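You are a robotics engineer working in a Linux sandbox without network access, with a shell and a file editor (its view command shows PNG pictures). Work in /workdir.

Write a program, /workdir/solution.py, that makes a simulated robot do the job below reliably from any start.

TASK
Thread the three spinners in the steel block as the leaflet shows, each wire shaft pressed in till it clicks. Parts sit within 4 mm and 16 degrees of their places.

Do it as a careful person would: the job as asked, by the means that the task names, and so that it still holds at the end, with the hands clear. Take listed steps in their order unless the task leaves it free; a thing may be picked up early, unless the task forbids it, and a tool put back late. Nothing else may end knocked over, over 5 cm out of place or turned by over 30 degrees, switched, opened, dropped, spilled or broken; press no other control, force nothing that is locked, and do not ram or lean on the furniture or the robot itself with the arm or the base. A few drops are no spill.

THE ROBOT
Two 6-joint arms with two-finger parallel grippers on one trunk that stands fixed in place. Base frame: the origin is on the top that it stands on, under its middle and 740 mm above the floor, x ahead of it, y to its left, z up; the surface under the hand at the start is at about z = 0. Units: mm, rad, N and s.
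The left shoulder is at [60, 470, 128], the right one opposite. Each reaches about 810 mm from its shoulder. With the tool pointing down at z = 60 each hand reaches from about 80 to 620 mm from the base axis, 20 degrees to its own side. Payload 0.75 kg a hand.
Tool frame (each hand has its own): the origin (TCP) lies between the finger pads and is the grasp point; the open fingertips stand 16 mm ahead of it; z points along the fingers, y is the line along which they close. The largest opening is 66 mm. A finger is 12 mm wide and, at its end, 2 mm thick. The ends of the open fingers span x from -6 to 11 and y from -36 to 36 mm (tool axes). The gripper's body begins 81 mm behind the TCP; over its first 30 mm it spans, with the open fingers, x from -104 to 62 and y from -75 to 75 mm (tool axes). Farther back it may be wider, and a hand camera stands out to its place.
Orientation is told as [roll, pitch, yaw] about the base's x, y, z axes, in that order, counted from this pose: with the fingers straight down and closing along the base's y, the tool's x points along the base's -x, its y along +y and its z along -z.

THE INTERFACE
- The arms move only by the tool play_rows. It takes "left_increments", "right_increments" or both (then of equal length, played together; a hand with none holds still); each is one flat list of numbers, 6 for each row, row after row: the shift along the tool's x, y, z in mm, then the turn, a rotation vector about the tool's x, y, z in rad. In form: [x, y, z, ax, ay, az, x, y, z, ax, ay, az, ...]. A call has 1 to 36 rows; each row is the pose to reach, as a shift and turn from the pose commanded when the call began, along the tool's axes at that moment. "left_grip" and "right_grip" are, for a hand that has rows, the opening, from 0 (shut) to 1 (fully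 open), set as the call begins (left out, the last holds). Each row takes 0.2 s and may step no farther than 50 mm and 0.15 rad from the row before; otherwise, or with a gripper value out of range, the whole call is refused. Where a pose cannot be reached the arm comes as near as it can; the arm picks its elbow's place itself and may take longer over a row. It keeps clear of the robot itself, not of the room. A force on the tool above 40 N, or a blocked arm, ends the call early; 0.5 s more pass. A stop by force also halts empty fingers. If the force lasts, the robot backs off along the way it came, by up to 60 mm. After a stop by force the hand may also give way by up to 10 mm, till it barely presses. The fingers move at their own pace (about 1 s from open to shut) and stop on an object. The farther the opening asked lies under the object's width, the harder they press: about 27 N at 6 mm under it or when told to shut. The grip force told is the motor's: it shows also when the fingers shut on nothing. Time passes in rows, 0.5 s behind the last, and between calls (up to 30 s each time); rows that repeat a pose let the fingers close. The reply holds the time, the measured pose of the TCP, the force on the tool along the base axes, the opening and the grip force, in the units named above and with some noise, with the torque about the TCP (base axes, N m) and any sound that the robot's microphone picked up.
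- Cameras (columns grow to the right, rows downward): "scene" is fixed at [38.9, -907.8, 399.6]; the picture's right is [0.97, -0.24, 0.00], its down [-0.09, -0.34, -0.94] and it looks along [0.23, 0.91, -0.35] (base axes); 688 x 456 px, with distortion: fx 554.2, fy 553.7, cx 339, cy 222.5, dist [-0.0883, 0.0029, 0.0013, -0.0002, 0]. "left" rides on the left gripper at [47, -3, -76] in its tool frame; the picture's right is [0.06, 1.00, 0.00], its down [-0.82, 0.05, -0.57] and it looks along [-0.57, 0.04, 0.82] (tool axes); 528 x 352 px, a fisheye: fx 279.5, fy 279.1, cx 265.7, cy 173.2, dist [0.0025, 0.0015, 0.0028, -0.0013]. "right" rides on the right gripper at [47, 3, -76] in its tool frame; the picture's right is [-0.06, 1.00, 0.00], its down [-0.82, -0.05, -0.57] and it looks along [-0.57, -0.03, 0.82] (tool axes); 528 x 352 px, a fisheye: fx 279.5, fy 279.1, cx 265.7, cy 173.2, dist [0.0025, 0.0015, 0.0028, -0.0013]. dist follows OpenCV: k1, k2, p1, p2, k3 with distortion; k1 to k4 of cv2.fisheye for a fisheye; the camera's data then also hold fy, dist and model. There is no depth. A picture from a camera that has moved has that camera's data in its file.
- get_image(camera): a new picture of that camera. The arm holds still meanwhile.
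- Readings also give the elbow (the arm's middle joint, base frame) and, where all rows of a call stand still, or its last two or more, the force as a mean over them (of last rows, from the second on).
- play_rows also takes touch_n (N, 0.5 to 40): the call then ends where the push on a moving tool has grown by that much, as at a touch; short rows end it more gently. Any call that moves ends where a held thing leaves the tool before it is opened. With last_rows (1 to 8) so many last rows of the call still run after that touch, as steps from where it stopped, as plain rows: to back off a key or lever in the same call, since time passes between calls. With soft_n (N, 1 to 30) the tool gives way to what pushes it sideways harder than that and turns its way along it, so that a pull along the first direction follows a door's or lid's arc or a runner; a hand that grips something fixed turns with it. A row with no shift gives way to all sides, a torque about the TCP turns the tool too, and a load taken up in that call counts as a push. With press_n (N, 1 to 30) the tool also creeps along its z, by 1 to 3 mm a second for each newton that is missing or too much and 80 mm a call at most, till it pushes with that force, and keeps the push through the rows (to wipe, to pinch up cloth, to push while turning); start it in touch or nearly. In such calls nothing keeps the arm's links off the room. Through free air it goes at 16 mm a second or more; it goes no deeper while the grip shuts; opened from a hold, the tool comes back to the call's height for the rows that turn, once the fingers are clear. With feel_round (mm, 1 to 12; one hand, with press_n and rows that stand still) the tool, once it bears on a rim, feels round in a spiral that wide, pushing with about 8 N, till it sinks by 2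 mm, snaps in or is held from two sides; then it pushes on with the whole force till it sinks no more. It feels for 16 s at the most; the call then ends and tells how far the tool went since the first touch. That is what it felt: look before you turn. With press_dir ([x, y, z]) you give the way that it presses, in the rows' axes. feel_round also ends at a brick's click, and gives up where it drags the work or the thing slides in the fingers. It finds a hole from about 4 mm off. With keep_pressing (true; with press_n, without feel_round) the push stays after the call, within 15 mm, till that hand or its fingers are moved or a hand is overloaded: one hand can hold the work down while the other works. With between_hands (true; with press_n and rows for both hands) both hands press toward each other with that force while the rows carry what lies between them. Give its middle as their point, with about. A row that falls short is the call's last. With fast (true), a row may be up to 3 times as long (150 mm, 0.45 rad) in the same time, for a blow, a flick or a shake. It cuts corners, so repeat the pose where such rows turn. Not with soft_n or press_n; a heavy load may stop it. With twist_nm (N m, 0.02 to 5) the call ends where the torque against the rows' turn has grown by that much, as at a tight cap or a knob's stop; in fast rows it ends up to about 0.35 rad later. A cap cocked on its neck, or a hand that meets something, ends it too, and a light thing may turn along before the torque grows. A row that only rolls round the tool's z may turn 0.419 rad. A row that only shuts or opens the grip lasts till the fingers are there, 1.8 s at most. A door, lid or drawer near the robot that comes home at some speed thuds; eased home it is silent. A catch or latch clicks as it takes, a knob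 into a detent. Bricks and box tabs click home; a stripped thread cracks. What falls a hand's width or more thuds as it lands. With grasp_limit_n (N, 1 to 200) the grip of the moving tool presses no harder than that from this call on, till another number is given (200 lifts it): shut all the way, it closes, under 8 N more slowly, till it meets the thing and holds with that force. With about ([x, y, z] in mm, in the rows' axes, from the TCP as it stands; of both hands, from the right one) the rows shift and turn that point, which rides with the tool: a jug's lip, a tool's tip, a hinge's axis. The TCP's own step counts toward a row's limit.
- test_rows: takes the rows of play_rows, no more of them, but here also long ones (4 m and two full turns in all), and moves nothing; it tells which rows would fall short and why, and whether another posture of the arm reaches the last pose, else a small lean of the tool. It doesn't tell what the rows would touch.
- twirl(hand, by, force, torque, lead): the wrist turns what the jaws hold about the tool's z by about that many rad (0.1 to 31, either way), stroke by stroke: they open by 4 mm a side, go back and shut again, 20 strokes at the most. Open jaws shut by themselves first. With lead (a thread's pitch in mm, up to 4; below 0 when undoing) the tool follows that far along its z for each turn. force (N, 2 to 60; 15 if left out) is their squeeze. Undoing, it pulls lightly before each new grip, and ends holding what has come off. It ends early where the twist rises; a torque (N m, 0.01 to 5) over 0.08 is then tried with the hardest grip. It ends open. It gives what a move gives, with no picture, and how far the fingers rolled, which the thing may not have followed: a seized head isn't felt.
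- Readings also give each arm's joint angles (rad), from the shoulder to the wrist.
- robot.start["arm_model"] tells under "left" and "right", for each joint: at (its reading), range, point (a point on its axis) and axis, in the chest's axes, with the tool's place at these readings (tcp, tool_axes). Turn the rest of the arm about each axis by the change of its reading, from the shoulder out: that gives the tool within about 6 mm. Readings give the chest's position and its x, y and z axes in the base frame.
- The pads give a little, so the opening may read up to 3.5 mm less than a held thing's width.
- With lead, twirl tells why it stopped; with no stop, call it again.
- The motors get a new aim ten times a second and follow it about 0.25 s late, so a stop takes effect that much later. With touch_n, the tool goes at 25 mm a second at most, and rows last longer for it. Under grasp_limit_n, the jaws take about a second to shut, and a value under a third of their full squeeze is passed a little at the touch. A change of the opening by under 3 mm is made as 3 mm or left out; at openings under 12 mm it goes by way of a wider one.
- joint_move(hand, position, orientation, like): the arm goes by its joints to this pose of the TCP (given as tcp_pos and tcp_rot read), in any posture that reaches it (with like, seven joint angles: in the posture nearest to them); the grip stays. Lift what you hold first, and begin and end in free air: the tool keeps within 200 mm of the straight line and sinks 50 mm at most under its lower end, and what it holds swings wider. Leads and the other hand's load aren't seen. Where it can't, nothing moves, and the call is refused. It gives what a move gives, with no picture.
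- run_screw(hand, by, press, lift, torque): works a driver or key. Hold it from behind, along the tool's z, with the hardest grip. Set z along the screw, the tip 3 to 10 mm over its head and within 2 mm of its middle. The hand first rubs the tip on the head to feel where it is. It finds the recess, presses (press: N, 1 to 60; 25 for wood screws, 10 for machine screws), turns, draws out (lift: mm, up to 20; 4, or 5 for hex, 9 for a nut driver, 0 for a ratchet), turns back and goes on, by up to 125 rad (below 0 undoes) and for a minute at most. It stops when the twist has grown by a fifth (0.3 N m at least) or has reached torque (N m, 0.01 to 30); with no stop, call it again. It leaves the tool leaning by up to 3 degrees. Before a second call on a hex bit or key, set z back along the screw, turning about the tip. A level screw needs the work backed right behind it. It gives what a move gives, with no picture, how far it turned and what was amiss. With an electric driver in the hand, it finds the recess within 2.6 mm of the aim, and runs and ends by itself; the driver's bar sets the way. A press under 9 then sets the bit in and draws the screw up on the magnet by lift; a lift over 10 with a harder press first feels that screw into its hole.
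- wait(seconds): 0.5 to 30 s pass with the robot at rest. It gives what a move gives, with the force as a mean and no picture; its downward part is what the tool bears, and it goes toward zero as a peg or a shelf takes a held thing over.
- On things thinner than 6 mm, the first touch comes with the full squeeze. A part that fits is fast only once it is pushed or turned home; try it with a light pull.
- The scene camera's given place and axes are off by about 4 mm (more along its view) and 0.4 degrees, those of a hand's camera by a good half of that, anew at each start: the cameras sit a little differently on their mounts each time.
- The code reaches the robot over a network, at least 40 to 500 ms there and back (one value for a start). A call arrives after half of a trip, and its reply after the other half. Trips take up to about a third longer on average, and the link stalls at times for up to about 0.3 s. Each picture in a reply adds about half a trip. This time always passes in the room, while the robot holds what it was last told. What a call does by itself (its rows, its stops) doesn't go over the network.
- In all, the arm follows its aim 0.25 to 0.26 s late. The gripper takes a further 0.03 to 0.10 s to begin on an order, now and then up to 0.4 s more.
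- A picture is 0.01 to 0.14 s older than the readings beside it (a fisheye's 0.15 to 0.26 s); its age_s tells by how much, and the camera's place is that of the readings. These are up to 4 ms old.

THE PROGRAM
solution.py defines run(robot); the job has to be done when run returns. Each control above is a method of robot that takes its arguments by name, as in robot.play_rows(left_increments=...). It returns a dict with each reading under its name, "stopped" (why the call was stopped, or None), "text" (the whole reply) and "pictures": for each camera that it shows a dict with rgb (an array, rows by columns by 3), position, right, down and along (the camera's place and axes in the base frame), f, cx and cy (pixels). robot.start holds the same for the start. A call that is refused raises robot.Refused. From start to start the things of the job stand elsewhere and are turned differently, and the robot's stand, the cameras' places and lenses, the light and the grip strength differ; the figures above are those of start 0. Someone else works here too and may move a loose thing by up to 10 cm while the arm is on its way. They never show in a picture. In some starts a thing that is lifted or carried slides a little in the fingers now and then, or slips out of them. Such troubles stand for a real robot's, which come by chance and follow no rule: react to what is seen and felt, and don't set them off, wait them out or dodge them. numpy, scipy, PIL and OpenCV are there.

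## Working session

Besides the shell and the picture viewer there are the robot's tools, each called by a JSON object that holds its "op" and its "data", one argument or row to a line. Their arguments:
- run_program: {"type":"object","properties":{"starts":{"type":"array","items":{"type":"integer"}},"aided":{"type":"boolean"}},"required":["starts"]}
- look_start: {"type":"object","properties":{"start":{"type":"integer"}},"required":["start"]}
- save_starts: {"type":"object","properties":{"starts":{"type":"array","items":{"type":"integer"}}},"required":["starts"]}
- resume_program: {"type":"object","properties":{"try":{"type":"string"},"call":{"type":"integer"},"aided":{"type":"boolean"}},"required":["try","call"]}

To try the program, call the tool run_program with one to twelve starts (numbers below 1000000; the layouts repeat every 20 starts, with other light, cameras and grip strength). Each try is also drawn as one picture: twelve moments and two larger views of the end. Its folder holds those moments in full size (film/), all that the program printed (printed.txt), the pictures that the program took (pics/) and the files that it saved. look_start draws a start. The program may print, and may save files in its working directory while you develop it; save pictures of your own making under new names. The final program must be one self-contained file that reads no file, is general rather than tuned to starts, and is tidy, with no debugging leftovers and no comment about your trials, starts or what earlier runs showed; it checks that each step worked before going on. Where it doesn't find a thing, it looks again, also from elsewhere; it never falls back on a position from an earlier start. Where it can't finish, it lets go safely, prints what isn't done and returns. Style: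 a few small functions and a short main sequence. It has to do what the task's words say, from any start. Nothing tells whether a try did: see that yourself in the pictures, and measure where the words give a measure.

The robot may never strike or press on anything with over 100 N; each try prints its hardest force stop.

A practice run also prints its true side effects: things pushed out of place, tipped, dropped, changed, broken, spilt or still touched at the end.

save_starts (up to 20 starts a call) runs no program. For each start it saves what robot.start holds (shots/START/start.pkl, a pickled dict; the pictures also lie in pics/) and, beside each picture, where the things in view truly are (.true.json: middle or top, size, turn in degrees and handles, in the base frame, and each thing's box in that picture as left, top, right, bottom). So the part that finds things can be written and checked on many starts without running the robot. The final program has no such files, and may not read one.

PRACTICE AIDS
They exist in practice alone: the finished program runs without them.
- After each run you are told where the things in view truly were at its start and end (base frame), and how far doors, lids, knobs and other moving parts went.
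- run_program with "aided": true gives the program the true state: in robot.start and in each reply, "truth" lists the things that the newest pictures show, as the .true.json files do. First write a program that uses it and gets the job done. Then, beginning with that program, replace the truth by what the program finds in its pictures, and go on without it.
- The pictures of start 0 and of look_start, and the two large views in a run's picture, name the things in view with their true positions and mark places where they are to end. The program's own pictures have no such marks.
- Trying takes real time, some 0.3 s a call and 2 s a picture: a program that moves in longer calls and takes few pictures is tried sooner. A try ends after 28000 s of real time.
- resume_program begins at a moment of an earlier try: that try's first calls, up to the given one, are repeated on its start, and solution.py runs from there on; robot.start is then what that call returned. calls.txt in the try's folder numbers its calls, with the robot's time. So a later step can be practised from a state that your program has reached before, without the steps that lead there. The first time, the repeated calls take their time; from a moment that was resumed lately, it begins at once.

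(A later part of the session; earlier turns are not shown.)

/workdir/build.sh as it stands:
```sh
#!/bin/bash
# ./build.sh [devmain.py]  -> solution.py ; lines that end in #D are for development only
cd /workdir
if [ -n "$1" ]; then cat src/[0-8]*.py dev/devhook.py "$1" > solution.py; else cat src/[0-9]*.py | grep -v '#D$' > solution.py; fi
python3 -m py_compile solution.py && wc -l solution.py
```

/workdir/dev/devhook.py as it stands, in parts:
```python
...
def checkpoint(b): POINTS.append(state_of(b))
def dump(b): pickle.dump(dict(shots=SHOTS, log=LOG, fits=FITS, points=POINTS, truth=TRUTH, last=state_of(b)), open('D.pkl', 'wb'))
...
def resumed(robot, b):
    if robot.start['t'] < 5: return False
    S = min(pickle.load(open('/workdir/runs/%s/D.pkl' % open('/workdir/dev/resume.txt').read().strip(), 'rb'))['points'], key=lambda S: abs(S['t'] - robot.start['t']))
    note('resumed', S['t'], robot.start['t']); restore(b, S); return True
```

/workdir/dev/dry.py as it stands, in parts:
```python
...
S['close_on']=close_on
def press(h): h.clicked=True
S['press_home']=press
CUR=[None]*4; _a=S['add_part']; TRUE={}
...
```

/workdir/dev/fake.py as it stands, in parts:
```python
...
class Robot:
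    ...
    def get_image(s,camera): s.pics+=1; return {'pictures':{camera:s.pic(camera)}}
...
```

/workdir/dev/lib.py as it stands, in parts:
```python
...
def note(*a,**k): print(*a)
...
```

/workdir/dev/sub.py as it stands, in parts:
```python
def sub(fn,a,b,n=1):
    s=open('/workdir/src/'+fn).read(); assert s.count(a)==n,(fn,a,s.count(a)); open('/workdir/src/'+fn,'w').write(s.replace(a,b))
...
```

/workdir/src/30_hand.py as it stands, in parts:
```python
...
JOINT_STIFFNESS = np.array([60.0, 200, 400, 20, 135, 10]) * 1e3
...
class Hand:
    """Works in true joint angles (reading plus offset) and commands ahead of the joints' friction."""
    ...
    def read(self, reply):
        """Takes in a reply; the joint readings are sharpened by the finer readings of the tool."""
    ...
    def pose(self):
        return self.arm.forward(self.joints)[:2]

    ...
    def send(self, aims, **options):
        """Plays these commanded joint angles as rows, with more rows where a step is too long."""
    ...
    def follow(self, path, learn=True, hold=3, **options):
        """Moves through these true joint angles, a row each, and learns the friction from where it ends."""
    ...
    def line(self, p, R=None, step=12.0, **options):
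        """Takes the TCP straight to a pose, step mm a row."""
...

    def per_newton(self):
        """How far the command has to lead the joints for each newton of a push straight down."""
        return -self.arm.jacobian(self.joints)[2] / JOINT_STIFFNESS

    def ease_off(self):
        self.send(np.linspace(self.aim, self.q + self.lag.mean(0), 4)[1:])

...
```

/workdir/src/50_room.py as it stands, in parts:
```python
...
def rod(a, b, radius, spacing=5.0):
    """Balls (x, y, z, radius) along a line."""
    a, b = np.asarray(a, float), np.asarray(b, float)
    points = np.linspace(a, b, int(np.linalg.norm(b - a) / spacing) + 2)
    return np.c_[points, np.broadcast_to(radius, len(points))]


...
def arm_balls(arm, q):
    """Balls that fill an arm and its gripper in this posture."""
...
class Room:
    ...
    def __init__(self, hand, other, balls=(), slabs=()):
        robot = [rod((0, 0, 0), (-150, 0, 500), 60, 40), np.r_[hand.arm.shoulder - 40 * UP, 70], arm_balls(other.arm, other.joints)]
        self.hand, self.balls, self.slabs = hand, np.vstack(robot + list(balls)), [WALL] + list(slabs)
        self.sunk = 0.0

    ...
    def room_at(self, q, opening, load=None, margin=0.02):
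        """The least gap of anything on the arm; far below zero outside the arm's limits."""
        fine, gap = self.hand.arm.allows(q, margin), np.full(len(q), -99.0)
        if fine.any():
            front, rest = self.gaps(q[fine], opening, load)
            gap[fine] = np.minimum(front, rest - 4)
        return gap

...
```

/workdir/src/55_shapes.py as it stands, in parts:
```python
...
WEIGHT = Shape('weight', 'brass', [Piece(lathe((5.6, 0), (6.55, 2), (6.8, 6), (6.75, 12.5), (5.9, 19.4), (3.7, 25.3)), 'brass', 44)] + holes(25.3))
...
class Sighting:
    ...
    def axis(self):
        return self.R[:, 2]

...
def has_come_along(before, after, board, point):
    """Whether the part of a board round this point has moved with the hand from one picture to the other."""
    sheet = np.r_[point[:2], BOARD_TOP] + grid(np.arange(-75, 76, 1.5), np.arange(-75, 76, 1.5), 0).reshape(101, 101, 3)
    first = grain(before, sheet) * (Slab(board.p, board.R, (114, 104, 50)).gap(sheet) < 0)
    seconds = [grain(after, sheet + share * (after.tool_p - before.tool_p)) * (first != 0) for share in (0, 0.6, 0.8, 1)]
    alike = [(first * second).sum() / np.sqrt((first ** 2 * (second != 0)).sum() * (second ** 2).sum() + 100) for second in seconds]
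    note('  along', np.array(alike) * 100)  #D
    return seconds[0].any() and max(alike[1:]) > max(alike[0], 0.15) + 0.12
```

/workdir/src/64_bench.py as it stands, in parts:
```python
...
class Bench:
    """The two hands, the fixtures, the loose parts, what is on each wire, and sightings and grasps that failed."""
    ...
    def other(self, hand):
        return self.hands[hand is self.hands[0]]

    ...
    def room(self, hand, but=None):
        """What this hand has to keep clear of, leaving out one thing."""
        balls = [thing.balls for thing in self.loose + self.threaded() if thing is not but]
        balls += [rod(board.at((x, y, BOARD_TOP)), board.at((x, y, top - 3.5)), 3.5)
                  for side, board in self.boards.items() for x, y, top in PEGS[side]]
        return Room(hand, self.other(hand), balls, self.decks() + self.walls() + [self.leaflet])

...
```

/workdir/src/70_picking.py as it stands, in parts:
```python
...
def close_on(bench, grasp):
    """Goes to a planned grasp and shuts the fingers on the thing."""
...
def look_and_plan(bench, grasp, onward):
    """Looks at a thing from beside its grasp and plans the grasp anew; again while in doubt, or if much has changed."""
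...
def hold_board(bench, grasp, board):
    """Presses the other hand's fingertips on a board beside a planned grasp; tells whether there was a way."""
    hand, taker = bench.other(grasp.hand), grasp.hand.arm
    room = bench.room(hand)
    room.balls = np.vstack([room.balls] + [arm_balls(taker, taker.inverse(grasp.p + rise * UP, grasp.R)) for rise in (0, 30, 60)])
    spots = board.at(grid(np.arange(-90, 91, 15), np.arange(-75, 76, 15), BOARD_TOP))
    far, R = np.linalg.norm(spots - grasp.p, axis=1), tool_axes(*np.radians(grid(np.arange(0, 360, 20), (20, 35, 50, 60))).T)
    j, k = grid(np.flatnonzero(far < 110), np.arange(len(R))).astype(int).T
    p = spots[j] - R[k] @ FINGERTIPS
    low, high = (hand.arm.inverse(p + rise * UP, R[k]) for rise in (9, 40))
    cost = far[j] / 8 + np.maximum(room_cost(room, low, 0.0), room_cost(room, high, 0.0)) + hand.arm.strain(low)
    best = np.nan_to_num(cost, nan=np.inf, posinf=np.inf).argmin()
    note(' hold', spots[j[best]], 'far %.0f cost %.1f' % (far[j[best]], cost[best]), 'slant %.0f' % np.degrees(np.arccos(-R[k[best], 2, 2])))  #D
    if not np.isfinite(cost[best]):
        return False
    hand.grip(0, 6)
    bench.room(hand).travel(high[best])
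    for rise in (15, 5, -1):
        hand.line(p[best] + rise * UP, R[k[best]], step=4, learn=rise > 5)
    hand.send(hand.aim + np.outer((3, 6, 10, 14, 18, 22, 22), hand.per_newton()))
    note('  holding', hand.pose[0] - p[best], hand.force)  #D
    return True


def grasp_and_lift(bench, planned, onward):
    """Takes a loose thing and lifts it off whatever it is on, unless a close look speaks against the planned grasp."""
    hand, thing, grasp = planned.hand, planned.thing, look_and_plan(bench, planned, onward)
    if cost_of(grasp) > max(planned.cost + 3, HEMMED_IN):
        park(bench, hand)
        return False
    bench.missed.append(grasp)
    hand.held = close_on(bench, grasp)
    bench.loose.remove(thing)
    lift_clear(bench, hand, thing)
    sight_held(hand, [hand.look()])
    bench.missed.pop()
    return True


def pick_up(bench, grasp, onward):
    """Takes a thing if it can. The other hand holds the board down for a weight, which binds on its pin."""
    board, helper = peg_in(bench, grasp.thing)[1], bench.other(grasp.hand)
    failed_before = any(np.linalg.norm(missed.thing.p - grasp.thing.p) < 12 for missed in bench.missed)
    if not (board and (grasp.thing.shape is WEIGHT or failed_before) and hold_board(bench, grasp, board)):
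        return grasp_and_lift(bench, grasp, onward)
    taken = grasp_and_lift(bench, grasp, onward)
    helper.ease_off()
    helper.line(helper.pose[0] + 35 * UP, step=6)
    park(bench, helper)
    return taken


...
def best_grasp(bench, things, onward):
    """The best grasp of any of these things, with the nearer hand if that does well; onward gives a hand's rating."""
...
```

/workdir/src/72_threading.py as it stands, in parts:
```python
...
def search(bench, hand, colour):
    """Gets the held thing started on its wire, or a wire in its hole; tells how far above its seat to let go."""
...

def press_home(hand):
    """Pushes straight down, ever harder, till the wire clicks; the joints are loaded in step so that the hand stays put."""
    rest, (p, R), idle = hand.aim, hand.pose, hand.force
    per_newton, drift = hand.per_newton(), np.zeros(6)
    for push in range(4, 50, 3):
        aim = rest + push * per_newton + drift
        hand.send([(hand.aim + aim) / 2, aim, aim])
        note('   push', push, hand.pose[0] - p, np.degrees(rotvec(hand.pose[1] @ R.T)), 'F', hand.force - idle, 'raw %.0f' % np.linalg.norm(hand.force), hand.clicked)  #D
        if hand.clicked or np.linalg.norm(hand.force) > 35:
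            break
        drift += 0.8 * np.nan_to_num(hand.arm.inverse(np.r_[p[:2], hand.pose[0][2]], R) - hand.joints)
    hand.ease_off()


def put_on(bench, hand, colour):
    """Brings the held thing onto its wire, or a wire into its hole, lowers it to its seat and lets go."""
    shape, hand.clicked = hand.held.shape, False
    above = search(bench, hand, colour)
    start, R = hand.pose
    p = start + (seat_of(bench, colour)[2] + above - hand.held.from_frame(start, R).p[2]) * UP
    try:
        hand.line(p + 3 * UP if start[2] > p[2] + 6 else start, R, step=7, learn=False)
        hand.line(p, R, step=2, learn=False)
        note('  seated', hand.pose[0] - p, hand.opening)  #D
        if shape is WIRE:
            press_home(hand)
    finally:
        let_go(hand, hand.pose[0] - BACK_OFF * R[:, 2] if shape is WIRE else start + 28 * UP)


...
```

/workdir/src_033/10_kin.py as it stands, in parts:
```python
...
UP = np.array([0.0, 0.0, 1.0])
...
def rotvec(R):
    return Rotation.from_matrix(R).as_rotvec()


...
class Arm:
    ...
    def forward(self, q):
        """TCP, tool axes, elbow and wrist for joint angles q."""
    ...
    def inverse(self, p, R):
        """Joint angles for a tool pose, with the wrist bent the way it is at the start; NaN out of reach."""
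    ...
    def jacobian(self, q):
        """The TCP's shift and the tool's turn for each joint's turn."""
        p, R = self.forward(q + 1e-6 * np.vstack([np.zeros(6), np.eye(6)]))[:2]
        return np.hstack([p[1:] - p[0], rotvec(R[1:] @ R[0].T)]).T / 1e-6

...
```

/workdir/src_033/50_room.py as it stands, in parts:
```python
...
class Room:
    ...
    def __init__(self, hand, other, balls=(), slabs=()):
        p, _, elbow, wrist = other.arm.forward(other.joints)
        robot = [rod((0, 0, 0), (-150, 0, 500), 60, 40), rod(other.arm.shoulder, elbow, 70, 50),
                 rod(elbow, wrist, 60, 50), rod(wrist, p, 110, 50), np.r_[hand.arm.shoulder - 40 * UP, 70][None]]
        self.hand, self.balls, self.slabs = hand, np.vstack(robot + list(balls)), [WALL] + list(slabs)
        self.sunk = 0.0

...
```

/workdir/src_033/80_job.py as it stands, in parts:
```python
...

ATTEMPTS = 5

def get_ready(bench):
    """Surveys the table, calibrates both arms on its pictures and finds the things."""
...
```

{"op": "resume_program", "data": {
  "try": "035_start156",
  "call": 62,
  "aided": true
}}

```text
start 156: the program ran to its end; ended at 145 s after 6 calls; force stops 1, the hardest at 40 N; side effects: none; picture: runs/038_start156/film.png
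truly, at the start (base frame, mm): steel threading block middle [289.0, -59.0, 11.0], turned 178.0 degrees; spinner skirt middle [346.0, 231.0, 36.0], turned 0.0 degrees; brass bullet weight middle [295.0, 173.0, 30.0], turned -172.0 degrees; spinner bead middle [261.0, -343.0, 26.0], turned -83.0 degrees; spinner bead middle [249.0, -252.0, 26.0], turned -83.0 degrees; spinner blade middle [431.0, -269.0, 11.0], turned -93.0 degrees; spinner bead middle [304.0, -268.0, 26.0], turned -83.0 degrees; spinner skirt middle [372.0, 172.0, 41.0], turned -89.0 degrees; brass bullet weight middle [295.0, 280.0, 25.0], turned 19.0 degrees; spinner bead middle [310.0, -314.0, 26.0], turned -83.0 degrees; spinner blade middle [273.0, -393.0, 9.0], turned 2.0 degrees; spinner bead middle [243.0, -207.0, 26.0], turned -83.0 degrees; spinner skirt middle [318.0, 400.0, 12.0], turned -35.0 degrees; brass bullet weight middle [384.0, 353.0, 7.0], turned -178.0 degrees; spinner bead middle [298.0, -223.0, 26.0], turned -83.0 degrees; spinner blade middle [337.0, -358.0, 11.0], turned -172.0 degrees
truly, at the end (base frame, mm): steel threading block middle [289.0, -59.0, 11.0], turned 178.0 degrees; spinner skirt middle [346.0, 231.0, 36.0], turned 0.0 degrees; brass bullet weight middle [295.0, 173.0, 30.0], turned -166.0 degrees; spinner bead middle [261.0, -343.0, 26.0], turned -83.0 degrees; spinner bead middle [249.0, -252.0, 26.0], turned -83.0 degrees; spinner blade middle [431.0, -269.0, 11.0], turned -93.0 degrees; spinner bead middle [304.0, -268.0, 26.0], turned -83.0 degrees; spinner skirt middle [372.0, 172.0, 41.0], turned -89.0 degrees; brass bullet weight middle [295.0, 280.0, 25.0], turned 19.0 degrees; spinner bead middle [310.0, -314.0, 26.0], turned -83.0 degrees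; spinner blade middle [273.0, -393.0, 9.0], turned 2.0 degrees; spinner bead middle [243.0, -207.0, 26.0], turned -83.0 degrees; spinner skirt middle [318.0, 400.0, 12.0], turned -35.0 degrees; brass bullet weight middle [384.0, 353.0, 7.0], turned -178.0 degrees; spinner bead middle [298.0, -223.0, 26.0], turned -83.0 degrees; spinner bead middle [255.0, -298.0, 26.0], turned -83.0 degrees
   hold_board(bench, grasp, bench.boards[-1]); helper = bench.other(grasp.hand)
    ~~~~~~~~~~^^^^^^^^^^^^^^^^^^^^^^^^^^^^^^^^
  File "solution.py", line 1735, in hold_board
    hand.send(hand.aim + np.outer((3, 6, 10, 14, 18, 22, 22), hand.per_newton()))
    ~~~~~~~~~^^^^^^^^^^^^^^^^^^^^^^^^^^^^^^^^^^^^^^^^^^^^^^^^^^^^^^^^^^^^^^^^^^^^
  File "solution.py", line 323, in send
    raise Stopped(self.reply['stopped'])
<run_path>.Stopped: stopped in row 7 (right hand): the force on the tool passed its limit at 40 N (the readings are from after the stop); the commanded pose is now the measured one
```

```bash
cd /workdir && cat runs/038_start156/log.txt | cut -c1-260
```

```text
  128 resumed 128.0 128.0
  128 left brass weight at [306.7 169.7  15.9] tilt 1 cost 0.6 w14 op27 lean 50 slant 51 pad [ 2.5 10.5]
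  128  hold [333.3 154.8  12.0] far 43 cost 8.6 slant 60
  145    >> stopped in row 7 (right hand): the force on the tool passed its limit at 40 N (the readings are from after the stop); the commanded pose is now the measured one
  145 Traceback (most recent call last):
  File "solution.py", line 2335, in run
    hold_board(bench, grasp, bench.boards[-1]); helper = bench.other(grasp.hand)
    ~~~~~~~~~~^^^^^^^^^^^^^^^^^^^^^^^^^^^^^^^^
  File "solution.py", line 1735, in hold_board
    hand.send(hand.aim + np.outer((3, 6, 10, 14, 18, 22, 22), hand.per_newton()))
    ~~~~~~~~~^^^^^^^^^^^^^^^^^^^^^^^^^^^^^^^^^^^^^^^^^^^^^^^^^^^^^^^^^^^^^^^^^^^^
  File "solution.py", line 323, in send
    raise Stopped(self.reply['stopped'])
<run_path>.Stopped: stopped in row 7 (right hand): the force on the tool passed its limit at 40 N (the readings are from after the stop); the commanded pose is now the measured one
```

```bash
cd /workdir && python3 - <<'E'
import sys,re; sys.path.insert(0,'dev')
from sub import *
s=open('src/72_threading.py').read(); a=s.index('def press_home'); b=s.index('def put_on'); open('src/72_threading.py','w').write(s[:a]+s[b:])
sub('72_threading.py','''            press_home(hand)
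''','''            hand.bear_down(35)
            hand.ease_off()
''')
sub('30_hand.py','''    def per_newton(self):
        """How far the command has to lead the joints for each newton of a push straight down."""
        return -self.arm.jacobian(self.joints)[2] / JOINT_STIFFNESS
''','''    def bear_down(self, limit):
        """Pushes straight down, ever harder, till a click or this force; the joints are loaded in step so that the hand stays put."""
        rest, (p, R), self.clicked = self.aim, self.pose, False
        per_newton, drift = -self.arm.jacobian(self.joints)[2] / JOINT_STIFFNESS, np.zeros(6)
        for push in range(4, 50, 3):
            aim = rest + push * per_newton + drift
            self.send([(self.aim + aim) / 2, aim, aim])
            note('   push', push, self.pose[0] - p, np.degrees(rotvec(self.pose[1] @ R.T)), 'F', self.force, 'raw %.0f' % np.linalg.norm(self.force), self.clicked)  #D
            if self.clicked or np.linalg.norm(self.force) > limit:
                break
            drift += 0.8 * np.nan_to_num(self.arm.inverse(np.r_[p[:2], self.pose[0][2]], R) - self.joints)
''')
sub('30_hand.py','''rest, (p, R), self.clicked = self.aim, self.pose, False''','''rest, (p, R) = self.aim, self.pose''')
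sub('70_picking.py','''    hand.send(hand.aim + np.outer((3, 6, 10, 14, 18, 22, 22), hand.per_newton()))
''','''    hand.bear_down(26)
''')
sub('70_picking.py','''    for rise in (15, 5, -1):
        hand.line(p[best] + rise * UP, R[k[best]], step=4, learn=rise > 5)''','''    for rise in (20, 10, 3):
        hand.line(p[best] + rise * UP, R[k[best]], step=4, learn=rise > 10)''')
E
sed -i "s/^def press(h): h.clicked=True/def press(h,l): h.clicked=True/; s/^S\['press_home'\]=press/S['Hand'].bear_down=press/" dev/dry.py
./build.sh dev/m10.py
```

```text
2348 solution.py
```

{"op": "resume_program", "data": {
  "try": "035_start156",
  "call": 62,
  "aided": true
}}

```text
start 156: the program ran to its end; ended at 158 s after 13 calls; force stops 0; side effects: ws cores is still touched; picture: runs/039_start156/film.png
truly, at the start (base frame, mm): steel threading block middle [289.0, -59.0, 11.0], turned 178.0 degrees; spinner skirt middle [346.0, 231.0, 36.0], turned 0.0 degrees; brass bullet weight middle [295.0, 173.0, 30.0], turned -172.0 degrees; spinner bead middle [261.0, -343.0, 26.0], turned -83.0 degrees; spinner bead middle [249.0, -252.0, 26.0], turned -83.0 degrees; spinner blade middle [431.0, -269.0, 11.0], turned -93.0 degrees; spinner bead middle [304.0, -268.0, 26.0], turned -83.0 degrees; spinner skirt middle [372.0, 172.0, 41.0], turned -89.0 degrees; brass bullet weight middle [295.0, 280.0, 25.0], turned 19.0 degrees; spinner bead middle [310.0, -314.0, 26.0], turned -83.0 degrees; spinner blade middle [273.0, -393.0, 9.0], turned 2.0 degrees; spinner bead middle [243.0, -207.0, 26.0], turned -83.0 degrees; spinner skirt middle [318.0, 400.0, 12.0], turned -35.0 degrees; brass bullet weight middle [384.0, 353.0, 7.0], turned -178.0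 degrees; spinner bead middle [298.0, -223.0, 26.0], turned -83.0 degrees; spinner blade middle [337.0, -358.0, 11.0], turned -172.0 degrees
truly, at the end (base frame, mm): steel threading block middle [289.0, -59.0, 11.0], turned 178.0 degrees; spinner skirt middle [346.0, 231.0, 36.0], turned 0.0 degrees; brass bullet weight middle [294.0, 172.0, 30.0], turned -145.0 degrees; spinner bead middle [261.0, -343.0, 26.0], turned -83.0 degrees; spinner bead middle [249.0, -252.0, 26.0], turned -83.0 degrees; spinner blade middle [431.0, -269.0, 11.0], turned -93.0 degrees; spinner bead middle [304.0, -268.0, 26.0], turned -83.0 degrees; spinner skirt middle [372.0, 172.0, 41.0], turned -89.0 degrees; brass bullet weight middle [295.0, 280.0, 25.0], turned 19.0 degrees; spinner bead middle [310.0, -314.0, 26.0], turned -83.0 degrees; spinner blade middle [273.0, -393.0, 9.0], turned 2.0 degrees; spinner bead middle [243.0, -207.0, 26.0], turned -83.0 degrees; brass bullet weight middle [384.0, 353.0, 7.0], turned -178.0 degrees; spinner bead middle [298.0, -223.0, 26.0], turned -83.0 degrees; spinner blade middle [337.0, -358.0, 11.0], turned -172.0 degrees; spinner bead middle [255.0, -298.0, 26.0], turned -83.0 degrees
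Traceback (most recent call last):
  File "solution.py", line 2331, in run
    grasp = look_and_plan(bench, grasp, onward(grasp.hand)); hand = grasp.hand
                                                                    ^^^^^^^^^^
AttributeError: 'NoneType' object has no attribute 'hand'
```

```bash
cd /workdir && cat runs/039_start156/log.txt | cut -c1-260
```

```text
  128 resumed 128.0 128.0
  128 left brass weight at [306.7 169.7  15.9] tilt 1 cost 0.6 w14 op27 lean 50 slant 51 pad [ 2.5 10.5]
  128  hold [333.3 154.8  12.0] far 43 cost 8.6 slant 60
  144    push 4 [ 1.0  0.3 -0.1] [ 0.1 -0.4 -0.0] F [ 0.5  0.4 10.9] raw 11 False
  145    push 7 [ 2.5  0.2 -0.1] [-0.2 -1.1  0.3] F [ 6.4  7.3 14.8] raw 18 False
  147    push 10 [ 2.1 -0.5 -0.1] [-0.3 -1.0  0.3] F [13.8 17.9 17.6] raw 29 False
  147   holding [ 2.7 -0.7  6.8] [13.8 17.9 17.6]
  158   sharpen brass weight score 0.47 match 0.51 moved [-1.7  0.1  2.0] turned 1.2 tilt 0.0 low 17.9 #0
  158   replanned None
  158 Traceback (most recent call last):
  File "solution.py", line 2331, in run
    grasp = look_and_plan(bench, grasp, onward(grasp.hand)); hand = grasp.hand
                                                                    ^^^^^^^^^^
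AttributeError: 'NoneType' object has no attribute 'hand'
```

```bash
cd /workdir && cp -r src src_hold && cat > dev/m10.py <<'E'

def run(robot):
    bench = Bench((Hand(robot, 'left'), Hand(robot, 'right')))
    try:
        if not resumed(robot, bench): get_ready(bench)
        checkpoint(bench)
        thing = max([t for t in bench.loose if t.shape is WEIGHT], key=lambda t: t.p[2])
        coaxial = lambda held: 30 * (held.axis[2] > -0.99)
        grasp = best_grasp(bench, [thing], lambda h: coaxial)
        grasp = look_and_plan(bench, grasp, coaxial); hand = grasp.hand
        hand.held = close_on(bench, grasp)
        p, R = hand.pose; room = bench.room(hand, but=thing)
        for rise in (6, 9, 12, 15, 18, 21):
            q = hand.arm.inverse(p + rise * UP, R); hand.line(p + rise * UP, R, step=2, learn=False)
            arc = np.c_[np.tile(q[:5], (45, 1)), np.linspace(-2.9, 2.9, 45)]
            fine = room.room_at(arc, 14) > 4; k = abs(arc[:, 5] - q[5]).argmin()
            lo, hi = k - fine[:k][::-1].cumprod().sum(), k + fine[k + 1:].cumprod().sum()
            for _ in range(2): hand.follow(np.vstack([arc[k:hi], arc[hi:lo:-1], arc[lo:k + 1]]), learn=False)
            truth = robot.get_image(camera='scene')['truth']
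            note('   at', rise, lo, k, hi, hand.pose[0] - p, hand.opening, [(t['name'][-6:], t['centre'], t.get('tilt'), t.get('turn')) for t in truth if 'centre' in t and t['centre'][1] > 100 and t['centre'][1] < 240])
        hand.line(p + 35 * UP, R, step=4)
    except Exception: note(traceback.format_exc()); print(traceback.format_exc()[-600:])
    finally: dump(bench)
E
./build.sh dev/m10.py
```

```text
2341 solution.py
```

{"op": "resume_program", "data": {
  "try": "035_start156",
  "call": 62,
  "aided": true
}}

```text
start 156: the program ran to its end; ended at 268 s after 44 calls; force stops 0; side effects: ws body11 is still touched; picture: runs/040_start156/film.png
truly, at the start (base frame, mm): steel threading block middle [289.0, -59.0, 11.0], turned 178.0 degrees; spinner skirt middle [346.0, 231.0, 36.0], turned 0.0 degrees; brass bullet weight middle [295.0, 173.0, 30.0], turned -172.0 degrees; spinner bead middle [261.0, -343.0, 26.0], turned -83.0 degrees; spinner bead middle [249.0, -252.0, 26.0], turned -83.0 degrees; spinner blade middle [431.0, -269.0, 11.0], turned -93.0 degrees; spinner bead middle [304.0, -268.0, 26.0], turned -83.0 degrees; spinner skirt middle [372.0, 172.0, 41.0], turned -89.0 degrees; brass bullet weight middle [295.0, 280.0, 25.0], turned 19.0 degrees; spinner bead middle [310.0, -314.0, 26.0], turned -83.0 degrees; spinner blade middle [273.0, -393.0, 9.0], turned 2.0 degrees; spinner bead middle [243.0, -207.0, 26.0], turned -83.0 degrees; spinner skirt middle [318.0, 400.0, 12.0], turned -35.0 degrees; brass bullet weight middle [384.0, 353.0, 7.0], turned -178.0 degrees; spinner bead middle [298.0, -223.0, 26.0], turned -83.0 degrees; spinner blade middle [337.0, -358.0, 11.0], turned -172.0 degrees
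truly, at the end (base frame, mm): steel threading block middle [289.0, -59.0, 11.0], turned 178.0 degrees; spinner skirt middle [351.0, 231.0, 52.0], turned -2.0 degrees; brass bullet weight middle [298.0, 175.0, 56.0], turned -174.0 degrees; spinner bead middle [261.0, -343.0, 26.0], turned -83.0 degrees; spinner bead middle [249.0, -252.0, 26.0], turned -83.0 degrees; spinner blade middle [431.0, -269.0, 11.0], turned -93.0 degrees; spinner bead middle [304.0, -268.0, 26.0], turned -83.0 degrees; spinner skirt middle [376.0, 172.0, 54.0], turned -90.0 degrees; brass bullet weight middle [300.0, 282.0, 47.0], turned 18.0 degrees; spinner bead middle [310.0, -314.0, 26.0], turned -83.0 degrees; spinner blade middle [273.0, -393.0, 9.0], turned 2.0 degrees; spinner bead middle [243.0, -207.0, 26.0], turned -83.0 degrees; spinner bead middle [298.0, -223.0, 26.0], turned -83.0 degrees; spinner blade middle [337.0, -358.0, 11.0], turned -172.0 degrees; spinner bead middle [255.0, -298.0, 26.0], turned -83.0 degrees; wire shaft middle [463.0, 296.0, 97.0], turned -91.0 degrees
```

```bash
cd /workdir && cat runs/040_start156/log.txt | cut -c1-260
```

```text
  128 resumed 128.0 128.0
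  137   sharpen brass weight score 0.45 match 0.49 moved [0.1 0.8 2.1] turned 1.3 tilt 0.1 low 18.0 #0
  137   replanned left brass weight at [306.5 170.5  18.0] tilt 0 cost 0.2 w14 op27 lean -0 slant 0 pad [0.0 8.0]
  149   shut 12.2 off [0.3 0.0 0.3] [-0.0  0.2 -0.0]
  149   in hand y -0.0 #1
  155    at 6 23 23 23 [-0.6  1.1  2.4] 12.5 [(' skirt', [347.0, 233.0, 38.0], 1, None), ('weight', [296.0, 175.0, 33.0], 1, None), (' skirt', [373.0, 174.0, 42.0], 1, None)]
  161    at 9 23 23 23 [-0.8  1.9  3.2] 12.5 [(' skirt', [347.0, 233.0, 39.0], 1, None), ('weight', [295.0, 176.0, 34.0], 1, None), (' skirt', [372.0, 174.0, 43.0], 1, None)]
  168    at 12 23 23 23 [-0.2  2.3  6.7] 12.5 [(' skirt', [347.0, 233.0, 41.0], 2, None), ('weight', [296.0, 176.0, 37.0], 1, None), (' skirt', [373.0, 175.0, 45.0], 2, None)]
  174    at 15 23 23 23 [1.0 0.7 9.1] 12.5 [(' skirt', [348.0, 232.0, 43.0], 3, None), ('weight', [297.0, 175.0, 39.0], 2, None), (' skirt', [375.0, 174.0, 46.0], 3, None)]
  220    at 18 0 23 44 [ 2.7 -2.3 18.6] 12.5 [(' skirt', [349.0, 231.0, 46.0], 5, None), ('weight', [299.0, 172.0, 48.0], 2, None), (' skirt', [376.0, 173.0, 55.0], 5, None)]
  265    at 21 0 23 44 [ 3.8 -2.1 22.9] 12.5 [(' skirt', [352.0, 229.0, 49.0], 6, None), ('weight', [300.0, 171.0, 52.0], 2, None), (' skirt', [378.0, 170.0, 51.0], 6, None)]
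```

```bash
cd /workdir
python3 - <<'E'
import sys,re; sys.path.insert(0,'dev')
from sub import *
def drop(fn,name):
    s=open('src/'+fn).read(); m=re.search(r'^def %s\(.*?(?=^(def|class) |\Z)'%name,s,re.S|re.M); open('src/'+fn,'w').write(s[:m.start()]+s[m.end():])
drop('70_picking.py','hold_board'); drop('70_picking.py','pick_up'); sub('70_picking.py','def grasp_and_lift','def pick_up'); drop('50_room.py','arm_balls')
sub('50_room.py','''        robot = [rod((0, 0, 0), (-150, 0, 500), 60, 40), np.r_[hand.arm.shoulder - 40 * UP, 70], arm_balls(other.arm, other.joints)]
''','''        p, _, elbow, wrist = other.arm.forward(other.joints)
        robot = [rod((0, 0, 0), (-150, 0, 500), 60, 40), rod(other.arm.shoulder, elbow, 70, 50),
                 rod(elbow, wrist, 60, 50), rod(wrist, p, 110, 50), np.r_[hand.arm.shoulder - 40 * UP, 70][None]]
''')
sub('55_shapes.py','max(alike[0], 0.15) + 0.12','max(alike[0], 0.1) + 0.1')
sub('80_job.py','ATTEMPTS = 5','ATTEMPTS = 7')
E
./build.sh dev/m9.py; cd dev; export OPENBLAS_NUM_THREADS=1; (python3 dry.py 10 0 > /tmp/a.txt 2>&1 & python3 dry.py 6 7 > /tmp/b.txt 2>&1; wait); cat /tmp/a.txt /tmp/b.txt; grep -h "slide\|shift" /tmp/dry10/log.txt /tmp/dry6/log.txt | cut -c1-200
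```

```text
2289 solution.py
10 138s calls 718 pics 207 t 1675
0 144s calls 694 pics 205 t 1646
6 134s calls 694 pics 202 t 1654
7 132s calls 690 pics 201 t 1639
  199  shift left purple skirt at [ 315.5  441.8   17.6] tilt 103 cost 0.5 w15 op28 lean -100 slant 3 pad [  2.5  10.5]
  914  shift right gold blade at [ 477.0 -180.0    3.4] tilt 64 cost 4.4 w8 op21 lean -70 slant 12 pad [-5.5 14.5]
 1069  slide gold blade [ 407.5 -329.8    3.1] by [-28.3 -28.3  -5.8] cost 0.8 slant 0
 1090  shift right gold blade at [ 377.2 -359.0    3.3] tilt 48 cost 0.8 w8 op21 lean -40 slant 8 pad [  0.0  12.5]
 1188  shift right silver blade at [ 487.0 -216.1   13.9] tilt 117 cost 1.0 w8 op21 lean -140 slant 24 pad [-0.0 10.5]
  813  shift right gold blade at [ 386.9 -434.0    2.9] tilt 47 cost 4.1 w8 op21 lean 70 slant 23 pad [ 10.0  14.5]
  970  shift right gold blade at [ 399.3 -248.7   14.6] tilt 50 cost 5.0 w8 op21 lean 50 slant 16 pad [  7.5  14.5]
  284  shift left green skirt at [ 231.3  455.7   17.2] tilt 103 cost 0.5 w15 op28 lean -100 slant 3 pad [  2.5  10.5]
 1019  shift right gold blade at [ 191.7 -323.9   14.0] tilt 49 cost 1.3 w8 op21 lean -40 slant 11 pad [  0.0  12.5]
 1122  slide silver blade [ 273.8 -248.8   15.0] by [23.1 -9.6  0.0] cost 6.1 slant 30
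 1150  shift right silver blade at [ 296.9 -258.3   15.3] tilt 48 cost 5.6 w8 op21 lean 60 slant 20 pad [ 10.0  14.5]
  343  shift left orange skirt at [ 342.4  456.9   18.4] tilt 104 cost 0.5 w15 op28 lean -100 slant 4 pad [  2.5  10.5]
  936  shift right gold blade at [ 348.5 -208.0   14.8] tilt 48 cost 4.1 w8 op21 lean 40 slant 8 pad [  5.0  10.5]
 1086  slide gold blade [ 385.8 -193.6   14.9] by [-85.0   0.0   1.5] cost 4.0 slant 30
```

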